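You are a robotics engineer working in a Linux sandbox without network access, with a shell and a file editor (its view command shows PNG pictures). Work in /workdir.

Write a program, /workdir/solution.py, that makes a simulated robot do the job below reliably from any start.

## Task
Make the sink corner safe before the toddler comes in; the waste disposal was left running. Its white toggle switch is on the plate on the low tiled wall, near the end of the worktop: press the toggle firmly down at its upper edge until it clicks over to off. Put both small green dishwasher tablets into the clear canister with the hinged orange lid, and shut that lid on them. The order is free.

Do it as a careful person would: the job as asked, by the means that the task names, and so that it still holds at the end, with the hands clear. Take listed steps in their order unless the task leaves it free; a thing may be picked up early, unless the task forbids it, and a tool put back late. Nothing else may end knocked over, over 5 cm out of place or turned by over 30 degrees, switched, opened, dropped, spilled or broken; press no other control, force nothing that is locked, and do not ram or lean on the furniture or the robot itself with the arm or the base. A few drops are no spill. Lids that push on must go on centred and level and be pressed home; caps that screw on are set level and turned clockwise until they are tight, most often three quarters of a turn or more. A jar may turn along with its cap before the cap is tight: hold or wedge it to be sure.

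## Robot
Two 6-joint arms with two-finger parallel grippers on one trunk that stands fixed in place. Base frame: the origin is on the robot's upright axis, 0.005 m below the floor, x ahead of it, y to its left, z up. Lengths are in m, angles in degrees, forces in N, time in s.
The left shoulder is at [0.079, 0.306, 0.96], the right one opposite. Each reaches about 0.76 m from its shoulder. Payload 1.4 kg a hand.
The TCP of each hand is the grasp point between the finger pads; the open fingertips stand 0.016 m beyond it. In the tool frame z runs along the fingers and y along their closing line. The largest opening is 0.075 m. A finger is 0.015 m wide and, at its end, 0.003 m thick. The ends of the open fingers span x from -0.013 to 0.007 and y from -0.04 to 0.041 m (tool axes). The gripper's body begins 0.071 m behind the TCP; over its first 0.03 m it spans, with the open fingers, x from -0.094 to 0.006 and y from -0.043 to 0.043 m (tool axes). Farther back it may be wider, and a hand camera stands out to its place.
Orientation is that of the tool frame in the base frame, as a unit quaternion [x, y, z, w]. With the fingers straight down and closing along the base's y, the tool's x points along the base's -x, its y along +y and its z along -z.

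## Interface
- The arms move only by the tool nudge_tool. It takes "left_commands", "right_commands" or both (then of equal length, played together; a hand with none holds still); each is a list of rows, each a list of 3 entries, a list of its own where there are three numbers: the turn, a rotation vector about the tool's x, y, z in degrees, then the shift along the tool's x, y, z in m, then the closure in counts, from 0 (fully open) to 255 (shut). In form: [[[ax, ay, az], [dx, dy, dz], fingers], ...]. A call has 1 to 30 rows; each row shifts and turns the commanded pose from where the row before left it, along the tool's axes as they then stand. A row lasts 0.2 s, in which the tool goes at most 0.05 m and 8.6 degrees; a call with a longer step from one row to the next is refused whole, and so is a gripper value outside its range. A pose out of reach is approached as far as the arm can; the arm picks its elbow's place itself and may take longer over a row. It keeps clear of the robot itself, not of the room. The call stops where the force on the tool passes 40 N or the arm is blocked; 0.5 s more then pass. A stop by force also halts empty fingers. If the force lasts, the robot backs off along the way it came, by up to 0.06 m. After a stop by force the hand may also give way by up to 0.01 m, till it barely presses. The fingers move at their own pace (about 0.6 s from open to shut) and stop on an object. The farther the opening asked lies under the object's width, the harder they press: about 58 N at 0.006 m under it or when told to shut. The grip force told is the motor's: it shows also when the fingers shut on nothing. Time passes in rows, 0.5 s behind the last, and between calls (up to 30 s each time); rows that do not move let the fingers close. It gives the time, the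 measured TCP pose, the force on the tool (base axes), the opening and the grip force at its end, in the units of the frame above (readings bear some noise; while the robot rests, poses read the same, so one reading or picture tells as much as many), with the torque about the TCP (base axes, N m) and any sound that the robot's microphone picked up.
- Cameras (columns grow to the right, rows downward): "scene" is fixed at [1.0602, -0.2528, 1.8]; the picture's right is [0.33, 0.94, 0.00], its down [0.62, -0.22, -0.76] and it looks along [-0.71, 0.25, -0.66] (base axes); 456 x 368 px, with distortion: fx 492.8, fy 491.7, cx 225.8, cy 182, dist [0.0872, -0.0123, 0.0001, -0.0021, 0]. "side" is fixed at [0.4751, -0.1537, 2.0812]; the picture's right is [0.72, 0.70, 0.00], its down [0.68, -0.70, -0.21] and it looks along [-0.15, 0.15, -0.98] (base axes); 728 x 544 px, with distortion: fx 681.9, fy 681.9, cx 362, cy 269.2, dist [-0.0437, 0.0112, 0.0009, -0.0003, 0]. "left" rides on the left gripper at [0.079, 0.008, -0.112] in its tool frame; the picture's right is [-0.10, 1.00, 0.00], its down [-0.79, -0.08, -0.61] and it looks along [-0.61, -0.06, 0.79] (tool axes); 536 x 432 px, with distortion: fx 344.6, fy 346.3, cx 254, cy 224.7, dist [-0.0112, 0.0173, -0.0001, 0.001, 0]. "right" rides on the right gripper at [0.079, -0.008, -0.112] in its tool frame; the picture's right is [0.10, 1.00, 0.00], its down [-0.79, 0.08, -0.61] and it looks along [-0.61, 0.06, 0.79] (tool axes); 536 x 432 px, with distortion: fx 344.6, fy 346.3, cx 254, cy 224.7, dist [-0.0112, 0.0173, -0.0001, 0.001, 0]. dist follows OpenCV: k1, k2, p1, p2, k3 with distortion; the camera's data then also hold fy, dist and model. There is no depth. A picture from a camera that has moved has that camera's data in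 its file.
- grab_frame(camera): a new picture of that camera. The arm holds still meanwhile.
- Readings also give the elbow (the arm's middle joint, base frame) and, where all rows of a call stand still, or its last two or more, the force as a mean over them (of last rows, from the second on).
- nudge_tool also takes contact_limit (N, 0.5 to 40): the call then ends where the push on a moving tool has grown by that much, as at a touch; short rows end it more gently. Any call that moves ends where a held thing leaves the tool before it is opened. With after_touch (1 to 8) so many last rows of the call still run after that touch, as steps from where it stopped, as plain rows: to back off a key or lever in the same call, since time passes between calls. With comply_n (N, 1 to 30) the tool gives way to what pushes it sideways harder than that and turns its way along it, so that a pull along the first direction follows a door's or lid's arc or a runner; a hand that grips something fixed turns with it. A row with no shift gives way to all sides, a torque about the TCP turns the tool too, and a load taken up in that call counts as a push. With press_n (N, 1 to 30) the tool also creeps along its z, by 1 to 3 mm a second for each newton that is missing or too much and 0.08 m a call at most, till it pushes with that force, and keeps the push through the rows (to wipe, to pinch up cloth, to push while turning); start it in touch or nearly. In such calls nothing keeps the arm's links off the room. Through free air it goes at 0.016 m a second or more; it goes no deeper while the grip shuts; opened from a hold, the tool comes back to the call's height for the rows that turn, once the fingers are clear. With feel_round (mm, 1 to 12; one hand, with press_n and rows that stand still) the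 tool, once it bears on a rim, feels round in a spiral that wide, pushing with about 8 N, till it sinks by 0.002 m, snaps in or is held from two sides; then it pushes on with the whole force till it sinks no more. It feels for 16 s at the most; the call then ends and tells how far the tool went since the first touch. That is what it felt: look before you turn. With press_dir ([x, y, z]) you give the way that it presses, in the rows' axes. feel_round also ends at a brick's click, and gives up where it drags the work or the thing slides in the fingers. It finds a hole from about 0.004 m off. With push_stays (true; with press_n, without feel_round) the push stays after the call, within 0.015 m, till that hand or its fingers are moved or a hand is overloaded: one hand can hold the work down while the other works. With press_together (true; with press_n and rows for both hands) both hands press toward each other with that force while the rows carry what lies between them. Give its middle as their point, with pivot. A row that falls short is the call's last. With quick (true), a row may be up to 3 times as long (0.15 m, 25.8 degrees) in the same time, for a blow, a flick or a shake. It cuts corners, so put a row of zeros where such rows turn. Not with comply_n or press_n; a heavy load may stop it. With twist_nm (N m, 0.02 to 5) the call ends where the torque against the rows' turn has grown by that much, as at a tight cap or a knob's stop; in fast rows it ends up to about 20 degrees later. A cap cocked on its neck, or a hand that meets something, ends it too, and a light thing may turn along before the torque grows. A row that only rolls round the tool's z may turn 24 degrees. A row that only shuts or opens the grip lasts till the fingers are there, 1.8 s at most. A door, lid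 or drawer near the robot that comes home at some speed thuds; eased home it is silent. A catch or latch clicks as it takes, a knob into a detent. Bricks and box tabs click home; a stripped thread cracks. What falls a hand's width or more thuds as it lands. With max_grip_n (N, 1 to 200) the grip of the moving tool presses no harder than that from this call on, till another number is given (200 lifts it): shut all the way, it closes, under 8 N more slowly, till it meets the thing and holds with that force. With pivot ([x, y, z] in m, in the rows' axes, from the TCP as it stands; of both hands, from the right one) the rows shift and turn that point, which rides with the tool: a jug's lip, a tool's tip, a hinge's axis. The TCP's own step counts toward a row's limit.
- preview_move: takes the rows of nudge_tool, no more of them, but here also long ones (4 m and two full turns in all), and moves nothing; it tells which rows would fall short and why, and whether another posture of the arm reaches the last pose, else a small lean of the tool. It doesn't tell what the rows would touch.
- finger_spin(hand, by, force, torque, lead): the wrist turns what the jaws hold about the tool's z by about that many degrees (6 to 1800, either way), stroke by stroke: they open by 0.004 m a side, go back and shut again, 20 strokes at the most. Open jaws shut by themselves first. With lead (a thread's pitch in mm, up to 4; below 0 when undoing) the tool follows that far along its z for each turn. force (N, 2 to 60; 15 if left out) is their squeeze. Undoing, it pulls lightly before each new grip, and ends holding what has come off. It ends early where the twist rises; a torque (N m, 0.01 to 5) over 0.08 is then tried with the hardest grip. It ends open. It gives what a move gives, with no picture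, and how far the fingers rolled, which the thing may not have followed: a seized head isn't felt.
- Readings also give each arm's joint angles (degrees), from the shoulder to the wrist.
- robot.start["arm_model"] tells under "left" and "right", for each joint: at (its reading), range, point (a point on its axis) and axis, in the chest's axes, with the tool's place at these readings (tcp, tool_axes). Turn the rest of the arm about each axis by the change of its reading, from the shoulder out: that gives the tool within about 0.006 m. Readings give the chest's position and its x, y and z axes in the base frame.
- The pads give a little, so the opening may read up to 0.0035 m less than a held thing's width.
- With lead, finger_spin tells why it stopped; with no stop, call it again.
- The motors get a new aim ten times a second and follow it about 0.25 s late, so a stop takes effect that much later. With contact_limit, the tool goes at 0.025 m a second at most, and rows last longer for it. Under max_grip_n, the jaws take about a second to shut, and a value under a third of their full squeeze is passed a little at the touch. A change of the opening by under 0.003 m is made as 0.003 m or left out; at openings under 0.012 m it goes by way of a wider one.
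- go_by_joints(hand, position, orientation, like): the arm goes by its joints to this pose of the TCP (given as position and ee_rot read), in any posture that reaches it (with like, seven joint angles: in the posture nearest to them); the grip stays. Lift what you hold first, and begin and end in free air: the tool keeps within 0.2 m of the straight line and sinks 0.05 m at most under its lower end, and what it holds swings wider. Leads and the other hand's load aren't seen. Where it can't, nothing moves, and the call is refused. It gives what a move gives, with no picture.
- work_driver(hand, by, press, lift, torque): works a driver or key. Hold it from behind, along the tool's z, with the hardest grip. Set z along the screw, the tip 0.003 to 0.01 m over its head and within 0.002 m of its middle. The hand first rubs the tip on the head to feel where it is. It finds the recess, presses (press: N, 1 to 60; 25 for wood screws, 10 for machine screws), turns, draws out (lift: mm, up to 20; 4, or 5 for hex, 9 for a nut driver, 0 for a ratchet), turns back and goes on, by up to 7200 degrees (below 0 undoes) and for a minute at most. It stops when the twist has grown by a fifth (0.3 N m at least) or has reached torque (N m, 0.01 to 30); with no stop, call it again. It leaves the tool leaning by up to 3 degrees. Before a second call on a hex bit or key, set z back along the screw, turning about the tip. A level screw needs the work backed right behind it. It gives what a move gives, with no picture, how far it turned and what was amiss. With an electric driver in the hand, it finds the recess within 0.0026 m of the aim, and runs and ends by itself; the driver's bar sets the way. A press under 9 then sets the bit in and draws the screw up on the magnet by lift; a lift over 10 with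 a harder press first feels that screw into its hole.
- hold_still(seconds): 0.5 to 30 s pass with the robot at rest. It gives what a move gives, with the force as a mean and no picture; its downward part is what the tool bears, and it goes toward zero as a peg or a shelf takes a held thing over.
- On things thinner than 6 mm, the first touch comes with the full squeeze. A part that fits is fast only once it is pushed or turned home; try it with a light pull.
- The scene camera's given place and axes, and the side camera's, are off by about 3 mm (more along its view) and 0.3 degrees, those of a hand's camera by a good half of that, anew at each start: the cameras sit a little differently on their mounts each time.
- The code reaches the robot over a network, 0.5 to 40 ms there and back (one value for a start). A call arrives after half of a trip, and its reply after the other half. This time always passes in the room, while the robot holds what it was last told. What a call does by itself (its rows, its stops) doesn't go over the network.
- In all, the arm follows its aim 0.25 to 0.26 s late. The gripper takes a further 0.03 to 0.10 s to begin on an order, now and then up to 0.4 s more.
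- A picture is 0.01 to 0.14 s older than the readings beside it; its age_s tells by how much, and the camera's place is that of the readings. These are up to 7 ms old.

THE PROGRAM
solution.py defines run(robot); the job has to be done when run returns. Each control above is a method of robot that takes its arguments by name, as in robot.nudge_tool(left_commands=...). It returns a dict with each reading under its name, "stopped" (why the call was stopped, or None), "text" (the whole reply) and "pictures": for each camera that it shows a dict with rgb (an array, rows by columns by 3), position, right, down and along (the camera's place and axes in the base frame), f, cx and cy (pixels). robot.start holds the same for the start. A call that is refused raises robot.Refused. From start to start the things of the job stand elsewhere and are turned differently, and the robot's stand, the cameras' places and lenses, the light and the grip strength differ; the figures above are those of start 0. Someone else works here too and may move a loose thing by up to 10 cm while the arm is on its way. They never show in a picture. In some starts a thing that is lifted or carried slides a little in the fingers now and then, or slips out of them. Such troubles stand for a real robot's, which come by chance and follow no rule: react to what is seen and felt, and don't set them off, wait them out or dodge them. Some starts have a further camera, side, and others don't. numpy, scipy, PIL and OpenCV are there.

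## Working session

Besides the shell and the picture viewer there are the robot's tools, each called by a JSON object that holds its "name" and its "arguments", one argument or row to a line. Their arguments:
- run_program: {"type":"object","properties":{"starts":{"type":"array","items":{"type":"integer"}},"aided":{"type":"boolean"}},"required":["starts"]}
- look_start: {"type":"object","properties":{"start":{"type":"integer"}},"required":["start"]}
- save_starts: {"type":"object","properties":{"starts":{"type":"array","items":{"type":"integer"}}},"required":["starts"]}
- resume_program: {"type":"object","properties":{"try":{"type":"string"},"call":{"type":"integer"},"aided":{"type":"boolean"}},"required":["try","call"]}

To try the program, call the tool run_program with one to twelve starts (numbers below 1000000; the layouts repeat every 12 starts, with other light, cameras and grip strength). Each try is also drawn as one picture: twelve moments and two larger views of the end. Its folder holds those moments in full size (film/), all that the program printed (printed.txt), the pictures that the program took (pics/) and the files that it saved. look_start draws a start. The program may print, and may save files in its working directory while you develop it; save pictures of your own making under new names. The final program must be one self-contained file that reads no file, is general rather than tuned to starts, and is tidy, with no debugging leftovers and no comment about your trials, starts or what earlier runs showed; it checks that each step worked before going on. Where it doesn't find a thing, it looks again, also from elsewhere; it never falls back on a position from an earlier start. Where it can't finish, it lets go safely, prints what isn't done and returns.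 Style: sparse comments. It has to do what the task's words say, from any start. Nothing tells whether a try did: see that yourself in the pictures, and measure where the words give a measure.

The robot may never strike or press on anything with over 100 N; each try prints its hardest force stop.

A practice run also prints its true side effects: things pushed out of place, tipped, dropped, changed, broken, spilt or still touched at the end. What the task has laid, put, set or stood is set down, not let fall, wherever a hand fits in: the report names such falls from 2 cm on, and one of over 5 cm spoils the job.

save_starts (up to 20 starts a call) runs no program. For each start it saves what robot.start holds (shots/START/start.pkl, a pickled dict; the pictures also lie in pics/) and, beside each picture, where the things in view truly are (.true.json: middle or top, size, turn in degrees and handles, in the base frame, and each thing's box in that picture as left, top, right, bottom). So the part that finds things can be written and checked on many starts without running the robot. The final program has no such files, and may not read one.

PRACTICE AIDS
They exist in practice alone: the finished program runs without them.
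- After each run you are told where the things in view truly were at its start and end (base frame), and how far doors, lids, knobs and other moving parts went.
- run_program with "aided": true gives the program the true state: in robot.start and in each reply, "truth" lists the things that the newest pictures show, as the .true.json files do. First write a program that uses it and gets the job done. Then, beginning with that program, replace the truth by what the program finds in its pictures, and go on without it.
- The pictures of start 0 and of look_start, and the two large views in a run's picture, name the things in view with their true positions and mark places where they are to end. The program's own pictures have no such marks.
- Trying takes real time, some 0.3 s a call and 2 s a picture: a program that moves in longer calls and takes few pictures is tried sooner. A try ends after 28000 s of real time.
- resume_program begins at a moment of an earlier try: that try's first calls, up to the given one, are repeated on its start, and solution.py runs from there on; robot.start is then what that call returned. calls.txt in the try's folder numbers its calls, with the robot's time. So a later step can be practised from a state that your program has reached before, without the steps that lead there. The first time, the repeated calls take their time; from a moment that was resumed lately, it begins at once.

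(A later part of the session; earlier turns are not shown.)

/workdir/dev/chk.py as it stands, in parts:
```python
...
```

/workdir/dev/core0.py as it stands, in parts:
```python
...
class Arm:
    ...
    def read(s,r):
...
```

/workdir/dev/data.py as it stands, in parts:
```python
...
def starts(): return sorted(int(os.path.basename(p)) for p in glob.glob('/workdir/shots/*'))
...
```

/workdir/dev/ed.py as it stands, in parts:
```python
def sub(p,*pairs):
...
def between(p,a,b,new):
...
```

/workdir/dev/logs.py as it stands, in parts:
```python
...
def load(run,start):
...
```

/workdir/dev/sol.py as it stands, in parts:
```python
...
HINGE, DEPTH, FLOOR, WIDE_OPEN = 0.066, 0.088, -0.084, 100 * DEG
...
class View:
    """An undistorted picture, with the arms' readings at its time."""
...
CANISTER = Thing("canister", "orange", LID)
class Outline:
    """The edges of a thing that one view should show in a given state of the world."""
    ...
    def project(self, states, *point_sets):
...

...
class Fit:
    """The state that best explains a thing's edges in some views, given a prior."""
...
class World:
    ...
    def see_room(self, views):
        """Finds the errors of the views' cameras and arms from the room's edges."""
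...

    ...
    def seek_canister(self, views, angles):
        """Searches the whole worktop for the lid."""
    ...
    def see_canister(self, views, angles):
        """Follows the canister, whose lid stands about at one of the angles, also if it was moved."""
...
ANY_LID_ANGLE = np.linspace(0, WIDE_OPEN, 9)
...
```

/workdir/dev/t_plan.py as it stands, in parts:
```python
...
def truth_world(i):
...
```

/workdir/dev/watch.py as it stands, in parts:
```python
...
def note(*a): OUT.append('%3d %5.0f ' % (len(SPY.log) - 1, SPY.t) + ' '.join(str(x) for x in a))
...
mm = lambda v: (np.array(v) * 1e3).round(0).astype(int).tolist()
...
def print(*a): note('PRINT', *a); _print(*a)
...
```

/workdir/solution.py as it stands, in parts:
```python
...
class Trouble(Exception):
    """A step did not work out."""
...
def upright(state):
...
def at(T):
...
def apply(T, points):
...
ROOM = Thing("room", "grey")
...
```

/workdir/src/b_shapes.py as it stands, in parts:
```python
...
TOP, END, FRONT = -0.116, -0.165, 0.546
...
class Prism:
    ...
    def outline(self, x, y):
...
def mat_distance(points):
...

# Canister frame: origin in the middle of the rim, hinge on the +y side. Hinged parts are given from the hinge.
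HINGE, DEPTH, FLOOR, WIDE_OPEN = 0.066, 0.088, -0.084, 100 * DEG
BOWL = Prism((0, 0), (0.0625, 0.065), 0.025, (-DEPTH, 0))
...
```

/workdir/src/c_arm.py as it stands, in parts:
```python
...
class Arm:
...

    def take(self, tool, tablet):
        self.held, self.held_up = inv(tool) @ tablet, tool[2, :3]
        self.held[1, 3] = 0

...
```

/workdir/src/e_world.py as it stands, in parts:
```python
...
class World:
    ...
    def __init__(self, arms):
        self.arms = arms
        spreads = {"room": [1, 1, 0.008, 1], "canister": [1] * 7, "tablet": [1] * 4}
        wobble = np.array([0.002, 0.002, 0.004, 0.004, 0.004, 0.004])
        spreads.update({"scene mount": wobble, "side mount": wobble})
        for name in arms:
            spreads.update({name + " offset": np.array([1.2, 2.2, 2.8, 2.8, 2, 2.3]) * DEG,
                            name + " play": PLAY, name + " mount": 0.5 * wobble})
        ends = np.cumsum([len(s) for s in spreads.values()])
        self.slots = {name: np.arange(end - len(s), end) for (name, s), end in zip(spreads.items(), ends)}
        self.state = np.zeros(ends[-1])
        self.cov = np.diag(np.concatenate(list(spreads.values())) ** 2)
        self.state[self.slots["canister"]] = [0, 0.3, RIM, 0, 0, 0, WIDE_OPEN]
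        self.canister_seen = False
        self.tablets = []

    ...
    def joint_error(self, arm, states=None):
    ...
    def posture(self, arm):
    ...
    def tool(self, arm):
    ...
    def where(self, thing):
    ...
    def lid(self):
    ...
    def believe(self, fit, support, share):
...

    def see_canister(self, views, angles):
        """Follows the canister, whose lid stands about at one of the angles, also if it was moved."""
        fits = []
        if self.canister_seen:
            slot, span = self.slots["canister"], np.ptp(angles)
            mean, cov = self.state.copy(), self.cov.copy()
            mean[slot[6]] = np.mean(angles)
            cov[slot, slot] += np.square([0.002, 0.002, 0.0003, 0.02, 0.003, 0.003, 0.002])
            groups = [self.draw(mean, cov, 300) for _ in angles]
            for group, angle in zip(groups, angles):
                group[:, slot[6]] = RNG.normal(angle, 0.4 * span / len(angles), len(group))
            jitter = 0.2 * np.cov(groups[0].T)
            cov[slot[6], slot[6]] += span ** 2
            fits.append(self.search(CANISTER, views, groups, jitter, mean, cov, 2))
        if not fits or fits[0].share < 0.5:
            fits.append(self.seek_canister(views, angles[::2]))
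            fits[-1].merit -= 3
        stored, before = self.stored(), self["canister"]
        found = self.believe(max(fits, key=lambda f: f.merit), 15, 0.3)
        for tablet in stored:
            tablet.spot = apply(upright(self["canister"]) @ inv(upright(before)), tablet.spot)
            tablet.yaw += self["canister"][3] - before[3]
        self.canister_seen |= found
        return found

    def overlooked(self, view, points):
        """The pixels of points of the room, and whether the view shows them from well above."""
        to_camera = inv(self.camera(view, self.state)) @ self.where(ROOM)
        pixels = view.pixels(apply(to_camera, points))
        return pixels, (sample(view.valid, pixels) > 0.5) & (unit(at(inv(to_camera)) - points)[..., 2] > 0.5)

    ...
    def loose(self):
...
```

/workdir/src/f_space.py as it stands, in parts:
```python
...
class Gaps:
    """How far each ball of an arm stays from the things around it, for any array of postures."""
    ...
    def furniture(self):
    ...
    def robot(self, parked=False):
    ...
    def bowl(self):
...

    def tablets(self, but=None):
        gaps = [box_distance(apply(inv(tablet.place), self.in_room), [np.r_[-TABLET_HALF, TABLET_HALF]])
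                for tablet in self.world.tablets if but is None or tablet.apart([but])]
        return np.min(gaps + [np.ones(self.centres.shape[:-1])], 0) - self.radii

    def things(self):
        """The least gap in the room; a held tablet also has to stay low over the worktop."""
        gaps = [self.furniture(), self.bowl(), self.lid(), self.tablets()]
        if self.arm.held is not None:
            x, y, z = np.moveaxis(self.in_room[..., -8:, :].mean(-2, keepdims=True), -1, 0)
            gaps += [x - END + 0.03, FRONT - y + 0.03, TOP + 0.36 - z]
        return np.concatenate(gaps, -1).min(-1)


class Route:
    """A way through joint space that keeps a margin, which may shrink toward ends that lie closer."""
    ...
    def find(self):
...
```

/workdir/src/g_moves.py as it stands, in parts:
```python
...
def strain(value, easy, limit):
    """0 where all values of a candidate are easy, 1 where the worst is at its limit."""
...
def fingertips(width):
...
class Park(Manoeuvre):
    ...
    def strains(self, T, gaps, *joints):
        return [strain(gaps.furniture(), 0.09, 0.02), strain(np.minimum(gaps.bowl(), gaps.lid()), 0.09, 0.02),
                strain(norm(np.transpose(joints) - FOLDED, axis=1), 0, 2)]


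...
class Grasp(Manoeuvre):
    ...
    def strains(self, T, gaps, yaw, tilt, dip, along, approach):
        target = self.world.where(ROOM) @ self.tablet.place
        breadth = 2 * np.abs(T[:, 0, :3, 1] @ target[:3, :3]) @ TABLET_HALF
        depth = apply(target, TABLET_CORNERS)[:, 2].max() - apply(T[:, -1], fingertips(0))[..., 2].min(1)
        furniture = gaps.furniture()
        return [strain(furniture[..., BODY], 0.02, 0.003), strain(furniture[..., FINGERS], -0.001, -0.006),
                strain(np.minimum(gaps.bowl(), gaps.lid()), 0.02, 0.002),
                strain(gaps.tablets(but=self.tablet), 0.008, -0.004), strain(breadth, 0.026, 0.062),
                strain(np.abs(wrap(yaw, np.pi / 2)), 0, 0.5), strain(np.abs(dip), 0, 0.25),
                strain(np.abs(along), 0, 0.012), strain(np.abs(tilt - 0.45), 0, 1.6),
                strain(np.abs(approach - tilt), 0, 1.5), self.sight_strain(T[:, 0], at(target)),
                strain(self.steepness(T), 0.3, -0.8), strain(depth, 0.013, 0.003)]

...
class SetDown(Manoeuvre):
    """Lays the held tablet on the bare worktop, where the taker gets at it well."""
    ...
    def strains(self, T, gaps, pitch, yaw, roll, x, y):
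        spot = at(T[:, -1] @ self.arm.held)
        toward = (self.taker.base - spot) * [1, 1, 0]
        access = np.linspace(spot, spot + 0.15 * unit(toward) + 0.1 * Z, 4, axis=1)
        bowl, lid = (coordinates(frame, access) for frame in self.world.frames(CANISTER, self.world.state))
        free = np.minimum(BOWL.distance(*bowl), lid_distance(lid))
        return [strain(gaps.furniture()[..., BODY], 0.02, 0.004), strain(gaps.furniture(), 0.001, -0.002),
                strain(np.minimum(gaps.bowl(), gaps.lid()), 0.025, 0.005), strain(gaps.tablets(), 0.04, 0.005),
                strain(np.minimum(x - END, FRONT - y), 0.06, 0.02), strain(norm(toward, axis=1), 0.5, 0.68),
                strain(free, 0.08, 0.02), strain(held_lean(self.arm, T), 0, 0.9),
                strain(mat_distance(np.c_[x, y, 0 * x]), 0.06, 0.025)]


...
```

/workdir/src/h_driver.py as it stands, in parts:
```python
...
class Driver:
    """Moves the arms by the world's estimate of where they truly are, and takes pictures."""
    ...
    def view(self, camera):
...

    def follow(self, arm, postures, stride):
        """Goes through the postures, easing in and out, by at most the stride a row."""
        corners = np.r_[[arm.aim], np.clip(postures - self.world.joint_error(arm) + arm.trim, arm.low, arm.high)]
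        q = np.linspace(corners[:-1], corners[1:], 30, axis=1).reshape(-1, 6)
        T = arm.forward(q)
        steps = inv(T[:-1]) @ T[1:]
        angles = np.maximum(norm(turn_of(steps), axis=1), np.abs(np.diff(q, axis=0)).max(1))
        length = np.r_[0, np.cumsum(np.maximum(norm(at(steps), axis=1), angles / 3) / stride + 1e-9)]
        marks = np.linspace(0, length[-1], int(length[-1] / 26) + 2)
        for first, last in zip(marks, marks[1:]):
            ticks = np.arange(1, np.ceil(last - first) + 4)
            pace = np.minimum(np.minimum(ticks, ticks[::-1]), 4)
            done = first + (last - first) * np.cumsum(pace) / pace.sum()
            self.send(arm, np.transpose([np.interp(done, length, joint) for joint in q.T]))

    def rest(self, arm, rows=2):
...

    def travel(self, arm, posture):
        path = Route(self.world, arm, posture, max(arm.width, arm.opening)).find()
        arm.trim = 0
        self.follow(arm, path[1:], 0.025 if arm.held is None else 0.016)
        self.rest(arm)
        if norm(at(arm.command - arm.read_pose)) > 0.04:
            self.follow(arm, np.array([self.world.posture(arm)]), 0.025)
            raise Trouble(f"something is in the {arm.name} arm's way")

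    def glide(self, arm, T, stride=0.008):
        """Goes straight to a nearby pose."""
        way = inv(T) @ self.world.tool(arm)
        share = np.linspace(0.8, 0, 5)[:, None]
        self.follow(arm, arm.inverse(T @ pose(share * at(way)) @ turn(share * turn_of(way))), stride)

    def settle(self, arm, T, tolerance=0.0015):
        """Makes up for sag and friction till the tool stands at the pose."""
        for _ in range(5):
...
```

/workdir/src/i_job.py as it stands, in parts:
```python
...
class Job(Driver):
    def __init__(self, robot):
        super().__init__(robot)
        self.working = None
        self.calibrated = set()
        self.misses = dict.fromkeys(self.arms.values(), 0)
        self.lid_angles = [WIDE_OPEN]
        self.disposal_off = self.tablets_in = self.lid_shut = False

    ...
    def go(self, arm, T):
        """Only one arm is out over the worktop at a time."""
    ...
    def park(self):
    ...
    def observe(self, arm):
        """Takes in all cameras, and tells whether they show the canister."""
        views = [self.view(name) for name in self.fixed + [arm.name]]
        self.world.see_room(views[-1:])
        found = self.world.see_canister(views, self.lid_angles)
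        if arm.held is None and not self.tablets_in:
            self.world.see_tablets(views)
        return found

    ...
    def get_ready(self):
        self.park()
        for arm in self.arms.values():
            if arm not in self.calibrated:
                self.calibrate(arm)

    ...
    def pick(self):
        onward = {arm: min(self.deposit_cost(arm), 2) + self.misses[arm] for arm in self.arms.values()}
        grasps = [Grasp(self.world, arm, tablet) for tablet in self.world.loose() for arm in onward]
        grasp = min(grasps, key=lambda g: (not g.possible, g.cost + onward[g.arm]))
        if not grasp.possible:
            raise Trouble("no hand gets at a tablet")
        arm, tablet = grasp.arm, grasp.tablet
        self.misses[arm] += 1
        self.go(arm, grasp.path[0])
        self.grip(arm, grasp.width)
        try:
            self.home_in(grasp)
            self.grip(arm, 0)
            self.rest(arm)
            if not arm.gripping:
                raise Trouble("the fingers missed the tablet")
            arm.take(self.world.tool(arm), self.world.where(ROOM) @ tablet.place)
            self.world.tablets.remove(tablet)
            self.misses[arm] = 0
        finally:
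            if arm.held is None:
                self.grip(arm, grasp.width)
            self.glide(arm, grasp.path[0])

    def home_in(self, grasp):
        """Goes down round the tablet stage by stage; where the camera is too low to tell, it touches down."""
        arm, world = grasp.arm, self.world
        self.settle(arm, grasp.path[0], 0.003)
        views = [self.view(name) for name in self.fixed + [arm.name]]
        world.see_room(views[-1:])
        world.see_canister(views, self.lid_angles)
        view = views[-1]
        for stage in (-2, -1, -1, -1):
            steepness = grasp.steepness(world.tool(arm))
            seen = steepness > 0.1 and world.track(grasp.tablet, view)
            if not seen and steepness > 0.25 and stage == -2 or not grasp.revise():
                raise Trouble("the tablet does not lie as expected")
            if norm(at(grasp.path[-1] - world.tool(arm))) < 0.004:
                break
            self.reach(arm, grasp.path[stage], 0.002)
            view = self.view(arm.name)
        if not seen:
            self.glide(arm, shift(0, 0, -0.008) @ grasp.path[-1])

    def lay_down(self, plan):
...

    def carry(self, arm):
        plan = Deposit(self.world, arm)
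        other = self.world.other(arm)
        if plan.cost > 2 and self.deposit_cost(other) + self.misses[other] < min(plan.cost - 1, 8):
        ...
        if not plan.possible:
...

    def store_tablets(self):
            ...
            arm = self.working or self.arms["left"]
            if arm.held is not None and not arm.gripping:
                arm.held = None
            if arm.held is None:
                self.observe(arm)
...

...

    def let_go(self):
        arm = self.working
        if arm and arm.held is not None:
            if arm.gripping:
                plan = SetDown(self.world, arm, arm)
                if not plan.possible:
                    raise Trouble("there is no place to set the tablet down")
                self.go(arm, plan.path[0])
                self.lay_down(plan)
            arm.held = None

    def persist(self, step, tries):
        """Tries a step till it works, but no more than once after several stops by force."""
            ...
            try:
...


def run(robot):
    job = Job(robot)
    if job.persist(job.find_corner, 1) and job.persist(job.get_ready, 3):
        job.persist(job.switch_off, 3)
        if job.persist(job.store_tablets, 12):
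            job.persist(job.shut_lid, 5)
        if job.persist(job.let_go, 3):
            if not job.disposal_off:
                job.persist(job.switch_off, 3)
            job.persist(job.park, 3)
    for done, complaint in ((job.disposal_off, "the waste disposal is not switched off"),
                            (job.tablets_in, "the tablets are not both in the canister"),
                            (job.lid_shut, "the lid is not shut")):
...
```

```bash
cd /workdir/dev && export OMP_NUM_THREADS=1 OPENBLAS_NUM_THREADS=1; cat > t_false.py <<'E'
from t_plan import *
def one(i):
    s,t=data.load(i);w=truth_world(i);v=View('scene',s['pictures']['scene'],w.arms)
    w.see_room([v]);t0=time.time();ok=w.see_canister([v],[WIDE_OPEN]);t1=time.time()
    f=Fit(w,CANISTER,[v],w.state,w.state,w.cov);t2=time.time()
    out=[f.support,f.share]
    R=np.random.default_rng(i);sl=w.slots['canister'];keep=w.state.copy()
    for d in (.03,.06,.1):
        an=R.uniform(0,7);w.state[sl[:2]]+=d*np.array([np.cos(an),np.sin(an)]);g=Fit(w,CANISTER,[v],w.state,w.state,w.cov);w.state=keep.copy();out+=[g.share]
    px=Outline(w,CANISTER,v,w.state).project(w.state)[0]
    m=np.zeros(v.rgb.shape[:2],np.uint8);cv2.fillConvexPoly(m,cv2.convexHull(px.astype(np.int32)),1);m=cv2.dilate(m,np.ones((9,9)))
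    v.valid*=1-m;v.fields={}
    g=w.seek_canister([v],ANY_LID_ANGLE[::2]);t3=time.time()
    return [i]+out+[g.support,g.share,t1-t0,t2-t1,t3-t2]
if __name__=='__main__':
    from multiprocessing import Pool
    O=np.array(Pool(2).map(one,data.starts()[:48]));print(np.percentile(O[:,1:],[0,5,50,95,100],axis=0))
E
time python3 t_false.py
```

```text
[[24.74  0.37  0.01  0.    0.    3.85  0.06  0.05  0.02  2.01]
 [36.58  0.43  0.02  0.01  0.01 10.14  0.11  0.05  0.02  2.05]
 [49.55  0.54  0.05  0.02  0.02 18.72  0.19  0.06  0.03  2.2 ]
 [72.35  0.62  0.09  0.07  0.06 34.12  0.28  0.75  0.06  2.54]
 [80.87  0.63  0.12  0.09  0.08 59.47  0.38  0.78  0.12  2.89]]
real	1m11.476s
user	2m10.930s
sys	0m0.430s
```

```bash
cd /workdir && cat > /tmp/e3.py <<'E'
import sys; sys.path.insert(0,'/workdir/dev')
from ed import *
sub('e_world.py','''        self.canister_seen = False
''','''        self.canister_seen, self.lid_angles = False, [WIDE_OPEN]
''','''    def see_canister(self, views, angles):
        """Follows the canister, whose lid stands about at one of the angles, also if it was moved."""
        fits = []
''','''    def see_canister(self, views):
        """Follows the canister, whose lid stands about at one of the possible angles, also if it was moved."""
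        fits, angles = [], self.lid_angles
''','''        if not fits or fits[0].share < 0.5:
            fits.append(self.seek_canister(views, angles[::2]))
            fits[-1].merit -= 3
        stored, before = self.stored(), self["canister"]
        found = self.believe(max(fits, key=lambda f: f.merit), 15, 0.3)
''','''        if not fits or fits[0].share < 0.45 and fits[0].expected.sum() > 40:
            elsewhere = self.seek_canister(views, angles[::2])
            if all(elsewhere.merit > fit.merit + 3 and elsewhere.share > max(fit.share, 0.35) for fit in fits):
                fits.append(elsewhere)
        stored, before = self.stored(), self["canister"]
        found = self.believe(fits[-1], 15, 0.3)
''','''    def overlooked(self''','''    def canister_moved(self, view):
        fit = Fit(self, CANISTER, [view], self.state, self.state, self.cov)
        moved = self.canister_seen and fit.expected.sum() > 30 and fit.share < 0.17
        if moved:
            self.canister_seen = self.see_canister([view])
        return moved

    def overlooked(self''')
sub('f_space.py','''    def tablets(self, but''','''    def canister(self):
        return np.minimum(self.bowl(), self.lid())

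    def tablets(self, but''','self.furniture(), self.bowl(), self.lid(), self.tablets()','self.furniture(), self.canister(), self.tablets()',
'''            x, y, z = np.moveaxis(self.in_room[..., -8:, :].mean(-2, keepdims=True), -1, 0)
            gaps += [x - END + 0.03, FRONT - y + 0.03, TOP + 0.36 - z]
''','''            held = self.in_room[..., -8:, :].mean(-2, keepdims=True)
            gaps += [brink_distance(held) + 0.03, TOP + 0.36 - held[..., 2]]
''')
sub('b_shapes.py','''# Canister frame:''','''def brink_distance(points):
    return np.minimum(points[..., 0] - END, FRONT - points[..., 1])


# Canister frame:''')
p='/workdir/src/g_moves.py';s=open(p).read().replace('np.minimum(gaps.bowl(), gaps.lid())','gaps.canister()');open(p,'w').write(s)
sub('g_moves.py','strain(depth, 0.013, 0.003)]','strain(depth, 0.013, 0.003),\n                strain(brink_distance(apply(inv(self.world.where(ROOM)), at(T))), 0.03, -0.12)]',
'strain(np.minimum(x - END, FRONT - y), 0.06, 0.02)','strain(brink_distance(np.c_[x, y]), 0.06, 0.02)')
sub('h_driver.py','''    def follow(self, arm, postures, stride):
        """Goes through the postures, easing in and out, by at most the stride a row."""
''','''    def legs(self, arm, postures, stride, rows):
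        """Cuts a way into legs that ease in and out, by at most the stride a row."""
''','int(length[-1] / 26)','int(length[-1] / rows)','''            self.send(arm, np.transpose([np.interp(done, length, joint) for joint in q.T]))
''','''            yield np.transpose([np.interp(done, length, joint) for joint in q.T])

    def follow(self, arm, postures, stride):
        for aims in self.legs(arm, postures, stride, 26):
            self.send(arm, aims)
''')
between('h_driver.py','    def travel(self','    def glide','''    def travel(self, arm, posture):
        """Goes round all that is known, and between the legs makes sure that nothing has changed."""
        world = self.world
        path = Route(world, arm, posture, max(arm.width, arm.opening)).find()
        arm.trim = 0
        for aims in self.legs(arm, path[1:], 0.025 if arm.held is None else 0.016, 7):
            near = Gaps(world, arm, aims + world.joint_error(arm), arm.width).canister().min() < 0.09
            if near and world.canister_moved(self.view("scene")):
                raise Trouble("the canister has moved")
            self.send(arm, aims)
            if norm(at(arm.command - arm.read_pose)) > 0.04:
                self.follow(arm, np.array([world.posture(arm)]), 0.025)
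                raise Trouble(f"something is in the {arm.name} arm's way")
            arm.check_hold()
        self.rest(arm)

''')
sub('c_arm.py','''    def take(self''','''    def check_hold(self):
        if self.held is not None and not self.gripping:
            self.held = None
            raise Trouble("the tablet slipped out")

    def take(self''')
p='/workdir/src/i_job.py';s=open(p).read().replace('(views, self.lid_angles)','(views)').replace('        self.lid_angles = [WIDE_OPEN]\n','').replace('self.lid_angles','self.world.lid_angles');open(p,'w').write(s)
sub('i_job.py','''            if not arm.gripping:
                raise Trouble("the tablet slipped out")
''','''            arm.check_hold()
''','''            if arm.held is not None and not arm.gripping:
                arm.held = None
''','''            arm.check_hold()
''','''    def carry(self, arm):
''','''    def carry(self, arm):
        arm.check_hold()
''','''        if not seen:
''','''        tips = apply(inv(world.where(ROOM)) @ grasp.path[-1], fingertips(grasp.width))
        if not seen and mat_distance(tips).min() > 0.012:
''','''        self.park()
        for arm in self.arms.values():
''','''        self.park()
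        self.world.see_canister([self.view(name) for name in self.fixed])
        for arm in self.arms.values():
''')
between('i_job.py','    def let_go','    def persist','''    def let_go(self):
        arm = self.working
        if arm and arm.held is not None:
            arm.check_hold()
            plan = SetDown(self.world, arm, arm)
            if not plan.possible:
                raise Trouble("there is no place to set the tablet down")
            self.go(arm, plan.path[0])
            self.lay_down(plan)

''')
between('i_job.py','        if job.persist(job.store_tablets','    for done, complaint','''        job.persist(job.store_tablets, 12)
        if job.persist(job.let_go, 3):
            if job.world.stored():
                job.persist(job.shut_lid, 6)
            if not job.disposal_off:
                job.persist(job.switch_off, 3)
            job.persist(job.park, 4)
''')
sub('i_job.py','job.persist(job.get_ready, 3)','job.persist(job.get_ready, 4)')
E
python3 /tmp/e3.py
cat > dev/upset.py <<'E'

# dev only: my own stand-ins for slips and moved things, and a missing side camera
_run2 = run
def run(robot):
    seed = int(abs(robot.start['pictures']['scene']['position'][0]) * 1e4); R = np.random.default_rng(seed)
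    if NOSIDE: robot.start['pictures'].pop('side', None)
    left = {'slip': SLIPS, 'tab': TABS, 'can': CANS}; wait = [R.integers(0, 3)]
    _send = Driver.send
    def send(j, arm, aims):
        _send(j, arm, aims)
        if arm.held is not None and arm.gripping and left['slip']:
            wait[0] -= 1
            if wait[0] < 0:
                left['slip'] -= 1; wait[0] = R.integers(0, 4)
                note('UPSET slip at', mm(at(inv(j.world.where(ROOM)) @ j.world.tool(arm))))
                arm.opening = .05; _send(j, arm, [arm.aim] * 3); arm.opening = 0; _send(j, arm, [arm.aim] * 5)
    Driver.send = send
    def offset(): a = R.uniform(0, 7); return R.uniform(.03, .1) * np.array([np.cos(a), np.sin(a), 0])
    _pick = Job.pick
    def pick(j):
        if left['tab']:
            left['tab'] -= 1
            for t in j.world.loose():
                s = t.spot + offset()
                while brink_distance(s) < .02 or BOWL.outline(*apply(inv(upright(j.world['canister'])), s)[:2]) < .03: s = t.spot + offset()
                note('UPSET tablet', mm(t.spot), mm(s)); t.spot = s
        _pick(j)
    Job.pick = pick
    for nm in ('carry', 'swing_lid'):
        def wrap_(f):
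            def g(j, *a):
                if left['can'] and R.random() < .6:
                    left['can'] -= 1; d = offset(); note('UPSET canister', mm(d))
                    for t in j.world.stored(): t.spot = t.spot + d
                    j.world.state[j.world.slots['canister'][:3]] += d
                f(j, *a)
            return g
        setattr(Job, nm, wrap_(getattr(Job, nm)))
    _run2(robot)
E
echo 'NOSIDE, SLIPS, TABS, CANS = True, 2, 1, 1' > dev/cfg.py; python3 dev/build.py shim.py watch.py upset.py cfg.py; python3 -m pyflakes solution.py 2>&1 | head; python3 -c "import solution"
```

```text
python3.13: No module named pyflakes
```

{"name": "run_program", "arguments": {
  "starts": [36,37,38,40,44],
  "aided": true
}}

```text
start 36: the program ran to its end; ended at 479 s after 322 calls; force stops 0; side effects: none; picture: runs/015_start36/film.png
truly, at the start (base frame, m): disposal switch middle [0.476, -0.261, 1.033], turned to 40.0 degrees (shut 0.0, open 40.0); dishwasher tablet middle [0.588, 0.18, 0.921], turned 57.0 degrees; vacuum canister middle [0.454, 0.03, 0.963], turned 20.0 degrees; dishwasher tablet middle [0.514, 0.233, 0.921], turned -48.0 degrees; vacuum canister lid middle [0.424, 0.112, 1.072], turned to 100.0 degrees (shut 0.0, open 100.0); dishwasher start button middle [0.398, 0.263, 0.79], slid to -0.0 (shut 0.0, open 0.002); vacuum canister pump middle [0.399, 0.18, 1.046], slid to -0.0 (shut 0.0, open 0.03); dishwasher program dial middle [0.676, 0.275, 0.796], turned to 0.0 degrees (shut 0.0, open 240.0); vacuum canister release button middle [0.454, 0.136, 1.1], slid to -0.0 (shut 0.0, open 0.004); vacuum indicator peg middle [0.385, 0.114, 1.1], slid to -0.0 (shut 0.0, open 0.01); drying mat middle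 [0.51, 0.042, 0.917], its own corners [[0.692, -0.072, 0.919], [0.701, 0.128, 0.919], [0.337, 0.144, 0.917], [0.325, -0.045, 0.917]], 97% lying open; tea box middle [-0.19, -0.539, 0.869], turned -178.0 degrees
truly, at the end (base frame, m): disposal switch middle [0.476, -0.261, 1.025], turned to -0.0 degrees (shut 0.0, open 40.0); dishwasher tablet middle [0.454, 0.002, 0.932], turned 100.0 degrees; vacuum canister middle [0.454, 0.029, 0.962], turned 20.0 degrees; dishwasher tablet middle [0.486, 0.018, 0.932], turned -170.0 degrees; vacuum canister lid middle [0.455, 0.026, 1.017], turned to -0.0 degrees (shut 0.0, open 100.0); shelf riser middle [0.403, -0.429, 1.229], turned 91.0 degrees; pill bottle middle [0.39, -0.387, 1.364], turned 106.0 degrees; pill bottle middle [0.387, -0.434, 1.381], turned 90.0 degrees; medicine basket middle [0.403, -0.429, 1.391], turned 91.0 degrees; pill bottle middle [0.388, -0.481, 1.371], turned 87.0 degrees; pill bottle cap middle [0.39, -0.387, 1.401], turned 106.0 degrees; pill bottle middle [0.386, -0.527, 1.364], turned 115.0 degrees; pill bottle cap middle [0.388, -0.481, 1.416], turned 87.0 degrees; pill bottle cap middle [0.387, -0.434, 1.436], turned 90.0 degrees; pill bottle middle [0.432, -0.433, 1.366], turned 115.0 degrees; pill bottle cap middle [0.386, -0.527, 1.401], turned 115.0 degrees
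truly, parts that move: disposal switch turns from 0 (shut) to 40 (open) degrees: 40 at the start, -0 to 40 on the way, -0 at the end; vacuum canister lid turns from 0 (shut) to 100 (open) degrees: 100 at the start, -0 to 100 on the way, -0 at the end; dishwasher start button slides from 0 (shut) to 2 (open) mm: -0 at the start, -0 to -0 on the way, -0 at the end; vacuum canister pump slides from 0 (shut) to 30 (open) mm: -0 at the start, -0 to -0 on the way, -0 at the end; dishwasher program dial turns from 0 (shut) to 240 (open) degrees: 0 at the start, 0 to 0 on the way, 0 at the end; vacuum canister release button slides from 0 (shut) to 4 (open) mm: -0 at the start, -0 to -0 on the way, -0 at the end; vacuum indicator peg slides from 0 (shut) to 10 (open) mm: -0 at the start, -0 to -0 on the way, -0 at the end
   heard 82 click
store_tablets: the tablet does not lie as expected
store_tablets: the tablet slipped out
   heard 174 thud
store_tablets: the tablet slipped out
   heard 306 thud

start 37: the program ran to its end; ended at 427 s after 291 calls; force stops 0; side effects: none; picture: runs/015_start37/film.png
truly, at the start (base frame, m): disposal switch middle [0.552, -0.425, 1.041], turned to 40.0 degrees (shut 0.0, open 40.0); dishwasher tablet middle [0.59, 0.037, 0.929], turned 150.0 degrees; vacuum canister middle [0.464, -0.159, 0.971], turned -92.0 degrees; dishwasher tablet middle [0.432, 0.083, 0.929], turned 35.0 degrees; vacuum canister lid middle [0.55, -0.162, 1.082], turned to 100.0 degrees (shut 0.0, open 100.0); dishwasher start button middle [0.443, 0.093, 0.798], slid to -0.0 (shut 0.0, open 0.002); drying mat middle [0.562, -0.13, 0.925], its own corners [[0.756, -0.216, 0.927], [0.738, -0.025, 0.926], [0.389, -0.041, 0.924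], [0.402, -0.23, 0.924]], 92% lying open; vacuum canister release button middle [0.56, -0.198, 1.111], slid to -0.0 (shut 0.0, open 0.004); dishwasher program dial middle [0.719, 0.121, 0.804], turned to 0.0 degrees (shut 0.0, open 240.0); vacuum indicator peg middle [0.565, -0.126, 1.11], slid to -0.0 (shut 0.0, open 0.01); vacuum canister pump middle [0.622, -0.164, 1.058], slid to -0.0 (shut 0.0, open 0.03); pacifier middle [0.701, -0.146, 0.944], turned 99.0 degrees; bottle nipple middle [0.751, -0.324, 0.949], turned 94.0 degrees
truly, at the end (base frame, m): disposal switch middle [0.552, -0.425, 1.032], turned to 0.0 degrees (shut 0.0, open 40.0); dishwasher tablet middle [0.484, -0.153, 0.941], turned 78.0 degrees; vacuum canister middle [0.463, -0.16, 0.971], turned -92.0 degrees; dishwasher tablet middle [0.446, -0.159, 0.946], turned -6.0 degrees; vacuum canister lid middle [0.459, -0.159, 1.026], turned to -0.0 degrees (shut 0.0, open 100.0); vacuum canister release button middle [0.428, -0.195, 1.032], slid to -0.0 (shut 0.0, open 0.004); vacuum canister pump middle [0.47, -0.16, 1.101], slid to -0.0 (shut 0.0, open 0.03); vacuum indicator peg middle [0.43, -0.123, 1.034], slid to -0.0 (shut 0.0, open 0.01); drying mat middle [0.562, -0.13, 0.925], its own corners [[0.756, -0.216, 0.927], [0.738, -0.025, 0.926], [0.385, -0.042, 0.924], [0.402, -0.23, 0.924]], 92% lying open; pacifier middle [0.701, -0.146, 0.944], turned 99.0 degrees; shelf riser middle [0.489, -0.598, 1.236], turned 94.0 degrees; pill bottle middle [0.474, -0.557, 1.371], turned 109.0 degrees; bottle nipple middle [0.751, -0.324, 0.949], turned 94.0 degrees; medicine basket middle [0.489, -0.598, 1.398], turned 94.0 degrees; pill bottle middle [0.52, -0.554, 1.379], turned 115.0 degrees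; travel tumbler middle [0.63, -0.608, 1.232], turned 94.0 degrees
truly, parts that move: disposal switch turns from 0 (shut) to 40 (open) degrees: 40 at the start, -0 to 40 on the way, 0 at the end; vacuum canister lid turns from 0 (shut) to 100 (open) degrees: 100 at the start, -0 to 100 on the way, -0 at the end; dishwasher start button slides from 0 (shut) to 2 (open) mm: -0 at the start, -0 to -0 on the way, -0 at the end; vacuum canister release button slides from 0 (shut) to 4 (open) mm: -0 at the start, -0 to -0 on the way, -0 at the end; dishwasher program dial turns from 0 (shut) to 240 (open) degrees: 0 at the start, 0 to 0 on the way, 0 at the end; vacuum indicator peg slides from 0 (shut) to 10 (open) mm: -0 at the start, -0 to -0 on the way, -0 at the end; vacuum canister pump slides from 0 (shut) to 30 (open) mm: -0 at the start, -0 to -0 on the way, -0 at the end; dishwasher power button slides from 0 (shut) to 2 (open) mm: -0 at the start, -0 to -0 on the way, -0 at the end
   heard 82 click
store_tablets: the tablet does not lie as expected
store_tablets: the tablet slipped out
   heard 152 thud
store_tablets: the tablet slipped out
   heard 269 thud

start 38: the program ran to its end; ended at 1084 s after 817 calls; force stops 0; side effects: dish tablet on the floor; picture: runs/015_start38/film.png
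truly, at the start (base frame, m): disposal switch middle [0.793, -0.112, 1.042], turned to 40.0 degrees (shut 0.0, open 40.0); dishwasher tablet middle [0.624, 0.418, 0.931], turned 21.0 degrees; vacuum canister middle [0.61, 0.147, 0.972], turned 33.0 degrees; dishwasher tablet middle [0.514, 0.228, 0.931], turned 129.0 degrees; vacuum canister lid middle [0.562, 0.221, 1.081], turned to 100.0 degrees (shut 0.0, open 100.0); dishwasher start button middle [0.398, 0.241, 0.799], slid to -0.0 (shut 0.0, open 0.002); vacuum canister pump middle [0.523, 0.281, 1.055], slid to -0.0 (shut 0.0, open 0.03); vacuum indicator peg middle [0.524, 0.214, 1.109], slid to -0.0 (shut 0.0, open 0.01); dishwasher program dial middle [0.604, 0.428, 0.805], turned to 0.0 degrees (shut 0.0, open 240.0); vacuum canister release button middle [0.586, 0.251, 1.109], slid to -0.0 (shut 0.0, open 0.004); drying mat middle [0.631, 0.139, 0.926], its own corners [[0.842, 0.172, 0.929], [0.724, 0.328, 0.928], [0.424, 0.106, 0.926], [0.551, -0.052, 0.926]], 100% lying open
truly, at the end (base frame, m): disposal switch middle [0.793, -0.112, 1.034], turned to -0.0 degrees (shut 0.0, open 40.0); dishwasher tablet middle [-0.609, -0.136, 0.016], turned -152.0 degrees; vacuum canister middle [0.611, 0.146, 0.972], turned 33.0 degrees; dishwasher tablet middle [0.639, 0.13, 0.941], turned -51.0 degrees; vacuum canister lid middle [0.612, 0.144, 1.026], turned to -0.0 degrees (shut 0.0, open 100.0); vacuum canister pump middle [0.605, 0.154, 1.102], slid to -0.0 (shut 0.0, open 0.03); vacuum indicator peg middle [0.598, 0.099, 1.036], slid to -0.0 (shut 0.0, open 0.01); vacuum canister release button middle [0.659, 0.138, 1.033], slid to -0.0 (shut 0.0, open 0.004); drying mat middle [0.631, 0.14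, 0.926], its own corners [[0.842, 0.172, 0.929], [0.724, 0.328, 0.928], [0.424, 0.109, 0.926], [0.549, -0.05, 0.926]], 100% lying open; dishwasher program dial middle [0.604, 0.428, 0.805], turned to 0.0 degrees (shut 0.0, open 240.0); pacifier middle [0.76, 0.204, 0.946], turned 126.0 degrees
truly, parts that move: disposal switch turns from 0 (shut) to 40 (open) degrees: 40 at the start, -0 to 40 on the way, -0 at the end; vacuum canister lid turns from 0 (shut) to 100 (open) degrees: 100 at the start, -0 to 100 on the way, -0 at the end; dishwasher start button slides from 0 (shut) to 2 (open) mm: -0 at the start, -0 to -0 on the way, -0 at the end; vacuum canister pump slides from 0 (shut) to 30 (open) mm: -0 at the start, -0 to -0 on the way, -0 at the end; vacuum indicator peg slides from 0 (shut) to 10 (open) mm: -0 at the start, -0 to -0 on the way, -0 at the end; dishwasher program dial turns from 0 (shut) to 240 (open) degrees: 0 at the start, 0 to 0 on the way, 0 at the end; vacuum canister release button slides from 0 (shut) to 4 (open) mm: -0 at the start, -0 to -0 on the way, -0 at the end; dishwasher power button slides from 0 (shut) to 2 (open) mm: -0 at the start, -0 to -0 on the way, -0 at the end
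   heard 71 click
store_tablets: the tablet does not lie as expected
   heard 115 thud, thud
store_tablets: the tablet slipped out
   heard 167 thud
store_tablets: the tablet slipped out
store_tablets: a tablet is not in sight
store_tablets: a tablet is not in sight
store_tablets: a tablet is not in sight
store_tablets: a tablet is not in sight
store_tablets: a tablet is not in sight
store_tablets: a tablet is not in sight
store_tablets: a tablet is not in sight
store_tablets: a tablet is not in sight
store_tablets: a tablet is not in sight
   heard 800 thud
Not done: the tablets are not both in the canister

start 40: the program ran to its end; ended at 1184 s after 851 calls; force stops 0; side effects: dish tablet on the floor; picture: runs/015_start40/film.png
truly, at the start (base frame, m): disposal switch middle [0.812, -0.174, 1.028], turned to 40.0 degrees (shut 0.0, open 40.0); dishwasher tablet middle [0.605, 0.244, 0.917], turned -93.0 degrees; vacuum canister middle [0.575, 0.035, 0.958], turned -56.0 degrees; dishwasher tablet middle [0.439, 0.106, 0.917], turned -151.0 degrees; vacuum canister lid middle [0.65, 0.084, 1.067], turned to 100.0 degrees (shut 0.0, open 100.0); dishwasher start button middle [0.412, 0.172, 0.785], slid to -0.0 (shut 0.0, open 0.002); dishwasher program dial middle [0.615, 0.362, 0.791], turned to 0.0 degrees (shut 0.0, open 240.0); drying mat middle [0.636, 0.067, 0.912], its own corners [[0.846, 0.116, 0.915], [0.715, 0.257, 0.914], [0.449, 0.044, 0.912], [0.554, -0.121, 0.912]], 95% lying open; vacuum canister pump middle [0.709, 0.124, 1.04], slid to -0.0 (shut 0.0, open 0.03); pacifier middle [0.761, 0.144, 0.934], turned 141.0 degrees
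truly, at the end (base frame, m): disposal switch middle [0.812, -0.174, 1.02], turned to -0.0 degrees (shut 0.0, open 40.0); dishwasher tablet middle [0.599, 0.049, 0.927], turned -134.0 degrees; vacuum canister middle [0.574, 0.034, 0.958], turned -56.0 degrees; dishwasher tablet middle [0.405, -0.338, 0.002], turned 120.0 degrees; vacuum canister lid middle [0.572, 0.032, 1.013], turned to -0.0 degrees (shut 0.0, open 100.0); vacuum indicator peg middle [0.527, 0.045, 1.023], slid to -0.0 (shut 0.0, open 0.01); vacuum canister pump middle [0.583, 0.039, 1.088], slid to -0.0 (shut 0.0, open 0.03); vacuum canister release button middle [0.567, -0.015, 1.02], slid to -0.0 (shut 0.0, open 0.004); drying mat middle [0.636, 0.067, 0.912], its own corners [[0.846, 0.116, 0.915], [0.715, 0.257, 0.914], [0.447, 0.044, 0.912], [0.554, -0.122, 0.912]], 95% lying open; pacifier middle [0.761, 0.144, 0.934], turned 141.0 degrees
truly, parts that move: disposal switch turns from 0 (shut) to 40 (open) degrees: 40 at the start, -0 to 40 on the way, -0 at the end; vacuum canister lid turns from 0 (shut) to 100 (open) degrees: 100 at the start, -0 to 100 on the way, -0 at the end; dishwasher start button slides from 0 (shut) to 2 (open) mm: -0 at the start, -0 to -0 on the way, -0 at the end; dishwasher program dial turns from 0 (shut) to 240 (open) degrees: 0 at the start, 0 to 0 on the way, 0 at the end; vacuum canister pump slides from 0 (shut) to 30 (open) mm: -0 at the start, -0 to -0 on the way, -0 at the end; dishwasher power button slides from 0 (shut) to 2 (open) mm: -0 at the start, -0 to -0 on the way, -0 at the end; vacuum indicator peg slides from 0 (shut) to 10 (open) mm: -0 at the start, -0 to -0 on the way, -0 at the end; vacuum canister release button slides from 0 (shut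) to 4 (open) mm: -0 at the start, -0 to -0 on the way, -0 at the end
   heard 67 click
store_tablets: the tablet does not lie as expected
store_tablets: the tablet slipped out
   heard 146 thud, thud
store_tablets: the tablet slipped out
store_tablets: a tablet is not in sight
store_tablets: a tablet is not in sight
store_tablets: a tablet is not in sight
store_tablets: a tablet is not in sight
store_tablets: a tablet is not in sight
store_tablets: a tablet is not in sight
store_tablets: a tablet is not in sight
store_tablets: a tablet is not in sight
store_tablets: a tablet is not in sight
   heard 828 thud
Not done: the tablets are not both in the canister

start 44: the program ran to its end; ended at 552 s after 340 calls; force stops 0; side effects: none; picture: runs/015_start44/film.png
truly, at the start (base frame, m): disposal switch middle [0.494, -0.308, 1.04], turned to 40.0 degrees (shut 0.0, open 40.0); dishwasher tablet middle [0.591, 0.204, 0.928], turned -16.0 degrees; vacuum canister middle [0.53, 0.054, 0.97], turned -27.0 degrees; dishwasher tablet middle [0.389, 0.163, 0.928], turned 180.0 degrees; vacuum canister lid middle [0.57, 0.134, 1.078], turned to 100.0 degrees (shut 0.0, open 100.0); vacuum canister pump middle [0.603, 0.197, 1.052], slid to -0.0 (shut 0.0, open 0.03); vacuum indicator peg middle [0.545, 0.164, 1.105], slid to -0.0 (shut 0.0, open 0.01); vacuum canister release button middle [0.608, 0.128, 1.106], slid to -0.0 (shut 0.0, open 0.004); drying mat middle [0.558, -0.009, 0.924], its own corners [[0.732, -0.133, 0.926], [0.751, 0.064, 0.925], [0.413, 0.109, 0.924], [0.363, -0.084, 0.924]], 95% lying open
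truly, at the end (base frame, m): disposal switch middle [0.494, -0.308, 1.032], turned to -0.0 degrees (shut 0.0, open 40.0); dishwasher tablet middle [0.506, 0.044, 0.939], turned -65.0 degrees; vacuum canister middle [0.53, 0.054, 0.969], turned -27.0 degrees; dishwasher tablet middle [0.565, 0.054, 0.944], turned -47.0 degrees; vacuum canister lid middle [0.529, 0.051, 1.024], turned to -0.0 degrees (shut 0.0, open 100.0); pill bottle middle [0.398, -0.427, 1.371], turned 101.0 degrees; pill bottle cap middle [0.398, -0.427, 1.408], turned 101.0 degrees; shelf riser middle [0.406, -0.47, 1.236], turned 86.0 degrees; pill bottle middle [0.39, -0.473, 1.388], turned 85.0 degrees; medicine basket middle [0.406, -0.47, 1.398], turned 86.0 degrees; pill bottle middle [0.443, -0.43, 1.378], turned 107.0 degrees; pill bottle cap middle [0.39, -0.473, 1.443], turned 85.0 degrees; pill bottle middle [0.387, -0.52, 1.378], turned 82.0 degrees; pill bottle middle [0.435, -0.476, 1.373], turned 110.0 degrees; pill bottle cap middle [0.443, -0.43, 1.423], turned 107.0 degrees; vacuum indicator peg middle [0.483, 0.041, 1.033], slid to -0.0 (shut 0.0, open 0.01)
truly, parts that move: disposal switch turns from 0 (shut) to 40 (open) degrees: 40 at the start, -0 to 40 on the way, -0 at the end; vacuum canister lid turns from 0 (shut) to 100 (open) degrees: 100 at the start, -0 to 100 on the way, -0 at the end; vacuum canister pump slides from 0 (shut) to 30 (open) mm: -0 at the start, -0 to -0 on the way, -0 at the end; vacuum indicator peg slides from 0 (shut) to 10 (open) mm: -0 at the start, -0 to -0 on the way, -0 at the end; vacuum canister release button slides from 0 (shut) to 4 (open) mm: -0 at the start, -0 to -0 on the way, -0 at the end; dishwasher program dial turns from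 0 (shut) to 240 (open) degrees: 0 at the start, 0 to 0 on the way, 0 at the end; dishwasher start button slides from 0 (shut) to 2 (open) mm: -0 at the start, -0 to -0 on the way, -0 at the end; dishwasher power button slides from 0 (shut) to 2 (open) mm: -0 at the start, -0 to -0 on the way, -0 at the end
   heard 75 click
store_tablets: the tablet does not lie as expected
store_tablets: the tablet slipped out
   heard 155 thud
store_tablets: the tablet slipped out
store_tablets: the right arm did not get there: out of reach
   heard 322 thud
```

```bash
cd /workdir && for s in 36 37 38 40 44; do echo == $s; grep -E "UPSET|PRINT st|observed" runs/015_start$s/notes.txt | grep -A2 UPSET | grep -v "^--" | cut -c1-140; done; python3 dev/chk.py 015; grep -B8 -A3 "out of reach" runs/015_start44/notes.txt | cut -c1-200
```

```text
== 36
 88   132 UPSET tablet [39, 501, -109] [18, 413, -109]
 88   132 UPSET tablet [114, 449, -109] [140, 407, -109]
106   167 PRINT store_tablets: the tablet does not lie as expected
108   167 observed True loose [[18, 413, -109], [140, 407, -109], [113, 448, -109], [39, 501, -109]] stored []
143   211 UPSET slip at [24, 531, -81]
145   216 UPSET canister [60, 33, 0]
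145   216 PRINT store_tablets: the tablet slipped out
147   216 observed True loose [[18, 413, -109], [140, 407, -109], [113, 448, -109], [28, 535, -109]] stored []
173   258 UPSET slip at [97, 462, 113]
175   263 PRINT store_tablets: the tablet slipped out
177   263 observed True loose [[140, 407, -109], [113, 448, -109], [-44, 494, -109]] stored []
== 37
 88   125 UPSET tablet [68, 470, -109] [10, 514, -109]
 88   125 UPSET tablet [-86, 527, -109] [-65, 455, -109]
104   150 PRINT store_tablets: the tablet does not lie as expected
106   150 observed True loose [[68, 470, -109], [-87, 538, -108]] stored []
124   175 UPSET slip at [-114, 517, -55]
126   180 UPSET canister [62, 14, 0]
126   180 PRINT store_tablets: the tablet slipped out
128   180 observed True loose [[-113, 507, -109], [69, 470, -109]] stored []
151   215 UPSET slip at [-89, 373, 40]
153   220 PRINT store_tablets: the tablet slipped out
155   220 observed True loose [[69, 470, -109], [-56, 427, -103]] stored []
== 38
 77   115 UPSET tablet [212, 522, -109] [267, 485, -109]
 77   115 UPSET tablet [6, 449, -109] [-43, 513, -109]
 93   142 PRINT store_tablets: the tablet does not lie as expected
 95   142 observed True loose [[213, 522, -109], [2, 450, -109]] stored []
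114   170 UPSET slip at [185, 544, -58]
116   175 UPSET canister [-65, 41, 0]
116   175 PRINT store_tablets: the tablet slipped out
118   175 observed True loose [[2, 450, -109]] stored []
166   238 UPSET slip at [-117, 449, 98]
168   243 PRINT store_tablets: the tablet slipped out
170   243 observed True loose [[-57, 359, -99]] stored []
== 40
 73   119 UPSET tablet [-92, 469, -109] [-25, 473, -109]
 73   119 UPSET tablet [127, 463, -109] [74, 447, -109]
 89   148 PRINT store_tablets: the tablet does not lie as expected
 91   148 observed True loose [[-92, 469, -109], [126, 459, -109]] stored []
116   186 UPSET slip at [-133, 469, -61]
118   192 UPSET canister [36, -52, 0]
118   192 PRINT store_tablets: the tablet slipped out
120   192 observed True loose [[127, 463, -109], [-103, 467, -103]] stored []
145   232 UPSET slip at [-100, 360, 83]
147   237 PRINT store_tablets: the tablet slipped out
149   237 observed True loose [[126, 463, -109]] stored []
== 44
 81   135 UPSET tablet [-146, 472, -108] [-134, 524, -108]
 81   135 UPSET tablet [56, 527, -109] [41, 500, -109]
 94   163 PRINT store_tablets: the tablet does not lie as expected
 96   163 observed True loose [[56, 527, -109], [-139, 474, -109]] stored []
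124   212 UPSET slip at [-145, 428, -68]
126   216 UPSET canister [29, -10, 0]
126   216 PRINT store_tablets: the tablet slipped out
128   216 observed True loose [[56, 527, -109], [-147, 442, -108]] stored []
154   253 UPSET slip at [-30, 308, 43]
156   258 PRINT store_tablets: the tablet slipped out
158   258 observed True loose [[57, 527, -109]] stored []
015_start36 322: [[0, -28, -31], [32, -12, -31]] 
015_start37 291: [[20, 6, -30], [-18, 0, -25]] 
015_start38 817: [[-1219, -283, -956], [29, -17, -31]] 
015_start40 851: [[24, 14, -31], [-170, -373, -956]] 
015_start44 340: [[-24, -10, -31], [35, 0, -26]] 
255   398     tablet? scene [-12, 357, -87] sup 17 sh 0.53 up 0
255   398     tablet? right [-96, 139, -103] sup 20 sh 0.46 up 0
255   398     tablet? right [-96, 139, -103] sup 20 sh 0.46 up 0
255   398 observed True loose [[-96, 139, -103]] stored [[-14, 363, -99]]
255   398 plan Deposit left 0.6 [2.549, 0.069, -0.091, 0.012, -0.007, 0.018, -0.506, 0.24] [0.1 0.2 0.3 0.  0.4 0.1 0.5 0.3 0.  0.2]
255   398 plan Deposit right 1.0 [2.426, -0.009, -0.466, 0.025, 0.003, 0.019, -0.6, -0.291] [0.2 0.6 0.  0.  0.1 0.3 0.5 0.3 0.  0.2]
255   398 plan Grasp left 0.1 [-3.103, 0.754, 0.017, -0.0, 0.758] [0.  0.  0.  0.  0.  0.  0.1 0.1 0.  0.2 0.  0.  0.1 0.  0. ]
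255   398 plan Grasp right 0.1 [-1.571, 0.45, -0.0, -0.0, 0.45] [0.  0.  0.  0.  0.  0.3 0.  0.  0.  0.  0.  0.  0.  0.  0. ]
261   416 PRINT store_tablets: the right arm did not get there: out of reach
263   416   see room NO sup 0 sh 0.00 sur 0 [0.]
263   416   see canister ok sup 50 sh 0.44 sur 0 [50.  0.] at [6, 372, -21] yaw 337 lid 100.0 err [5, 1, 4] truelid 100.0
263   416     tablet? scene [-9, 360, -98] sup 14 sh 0.46 up 1
```

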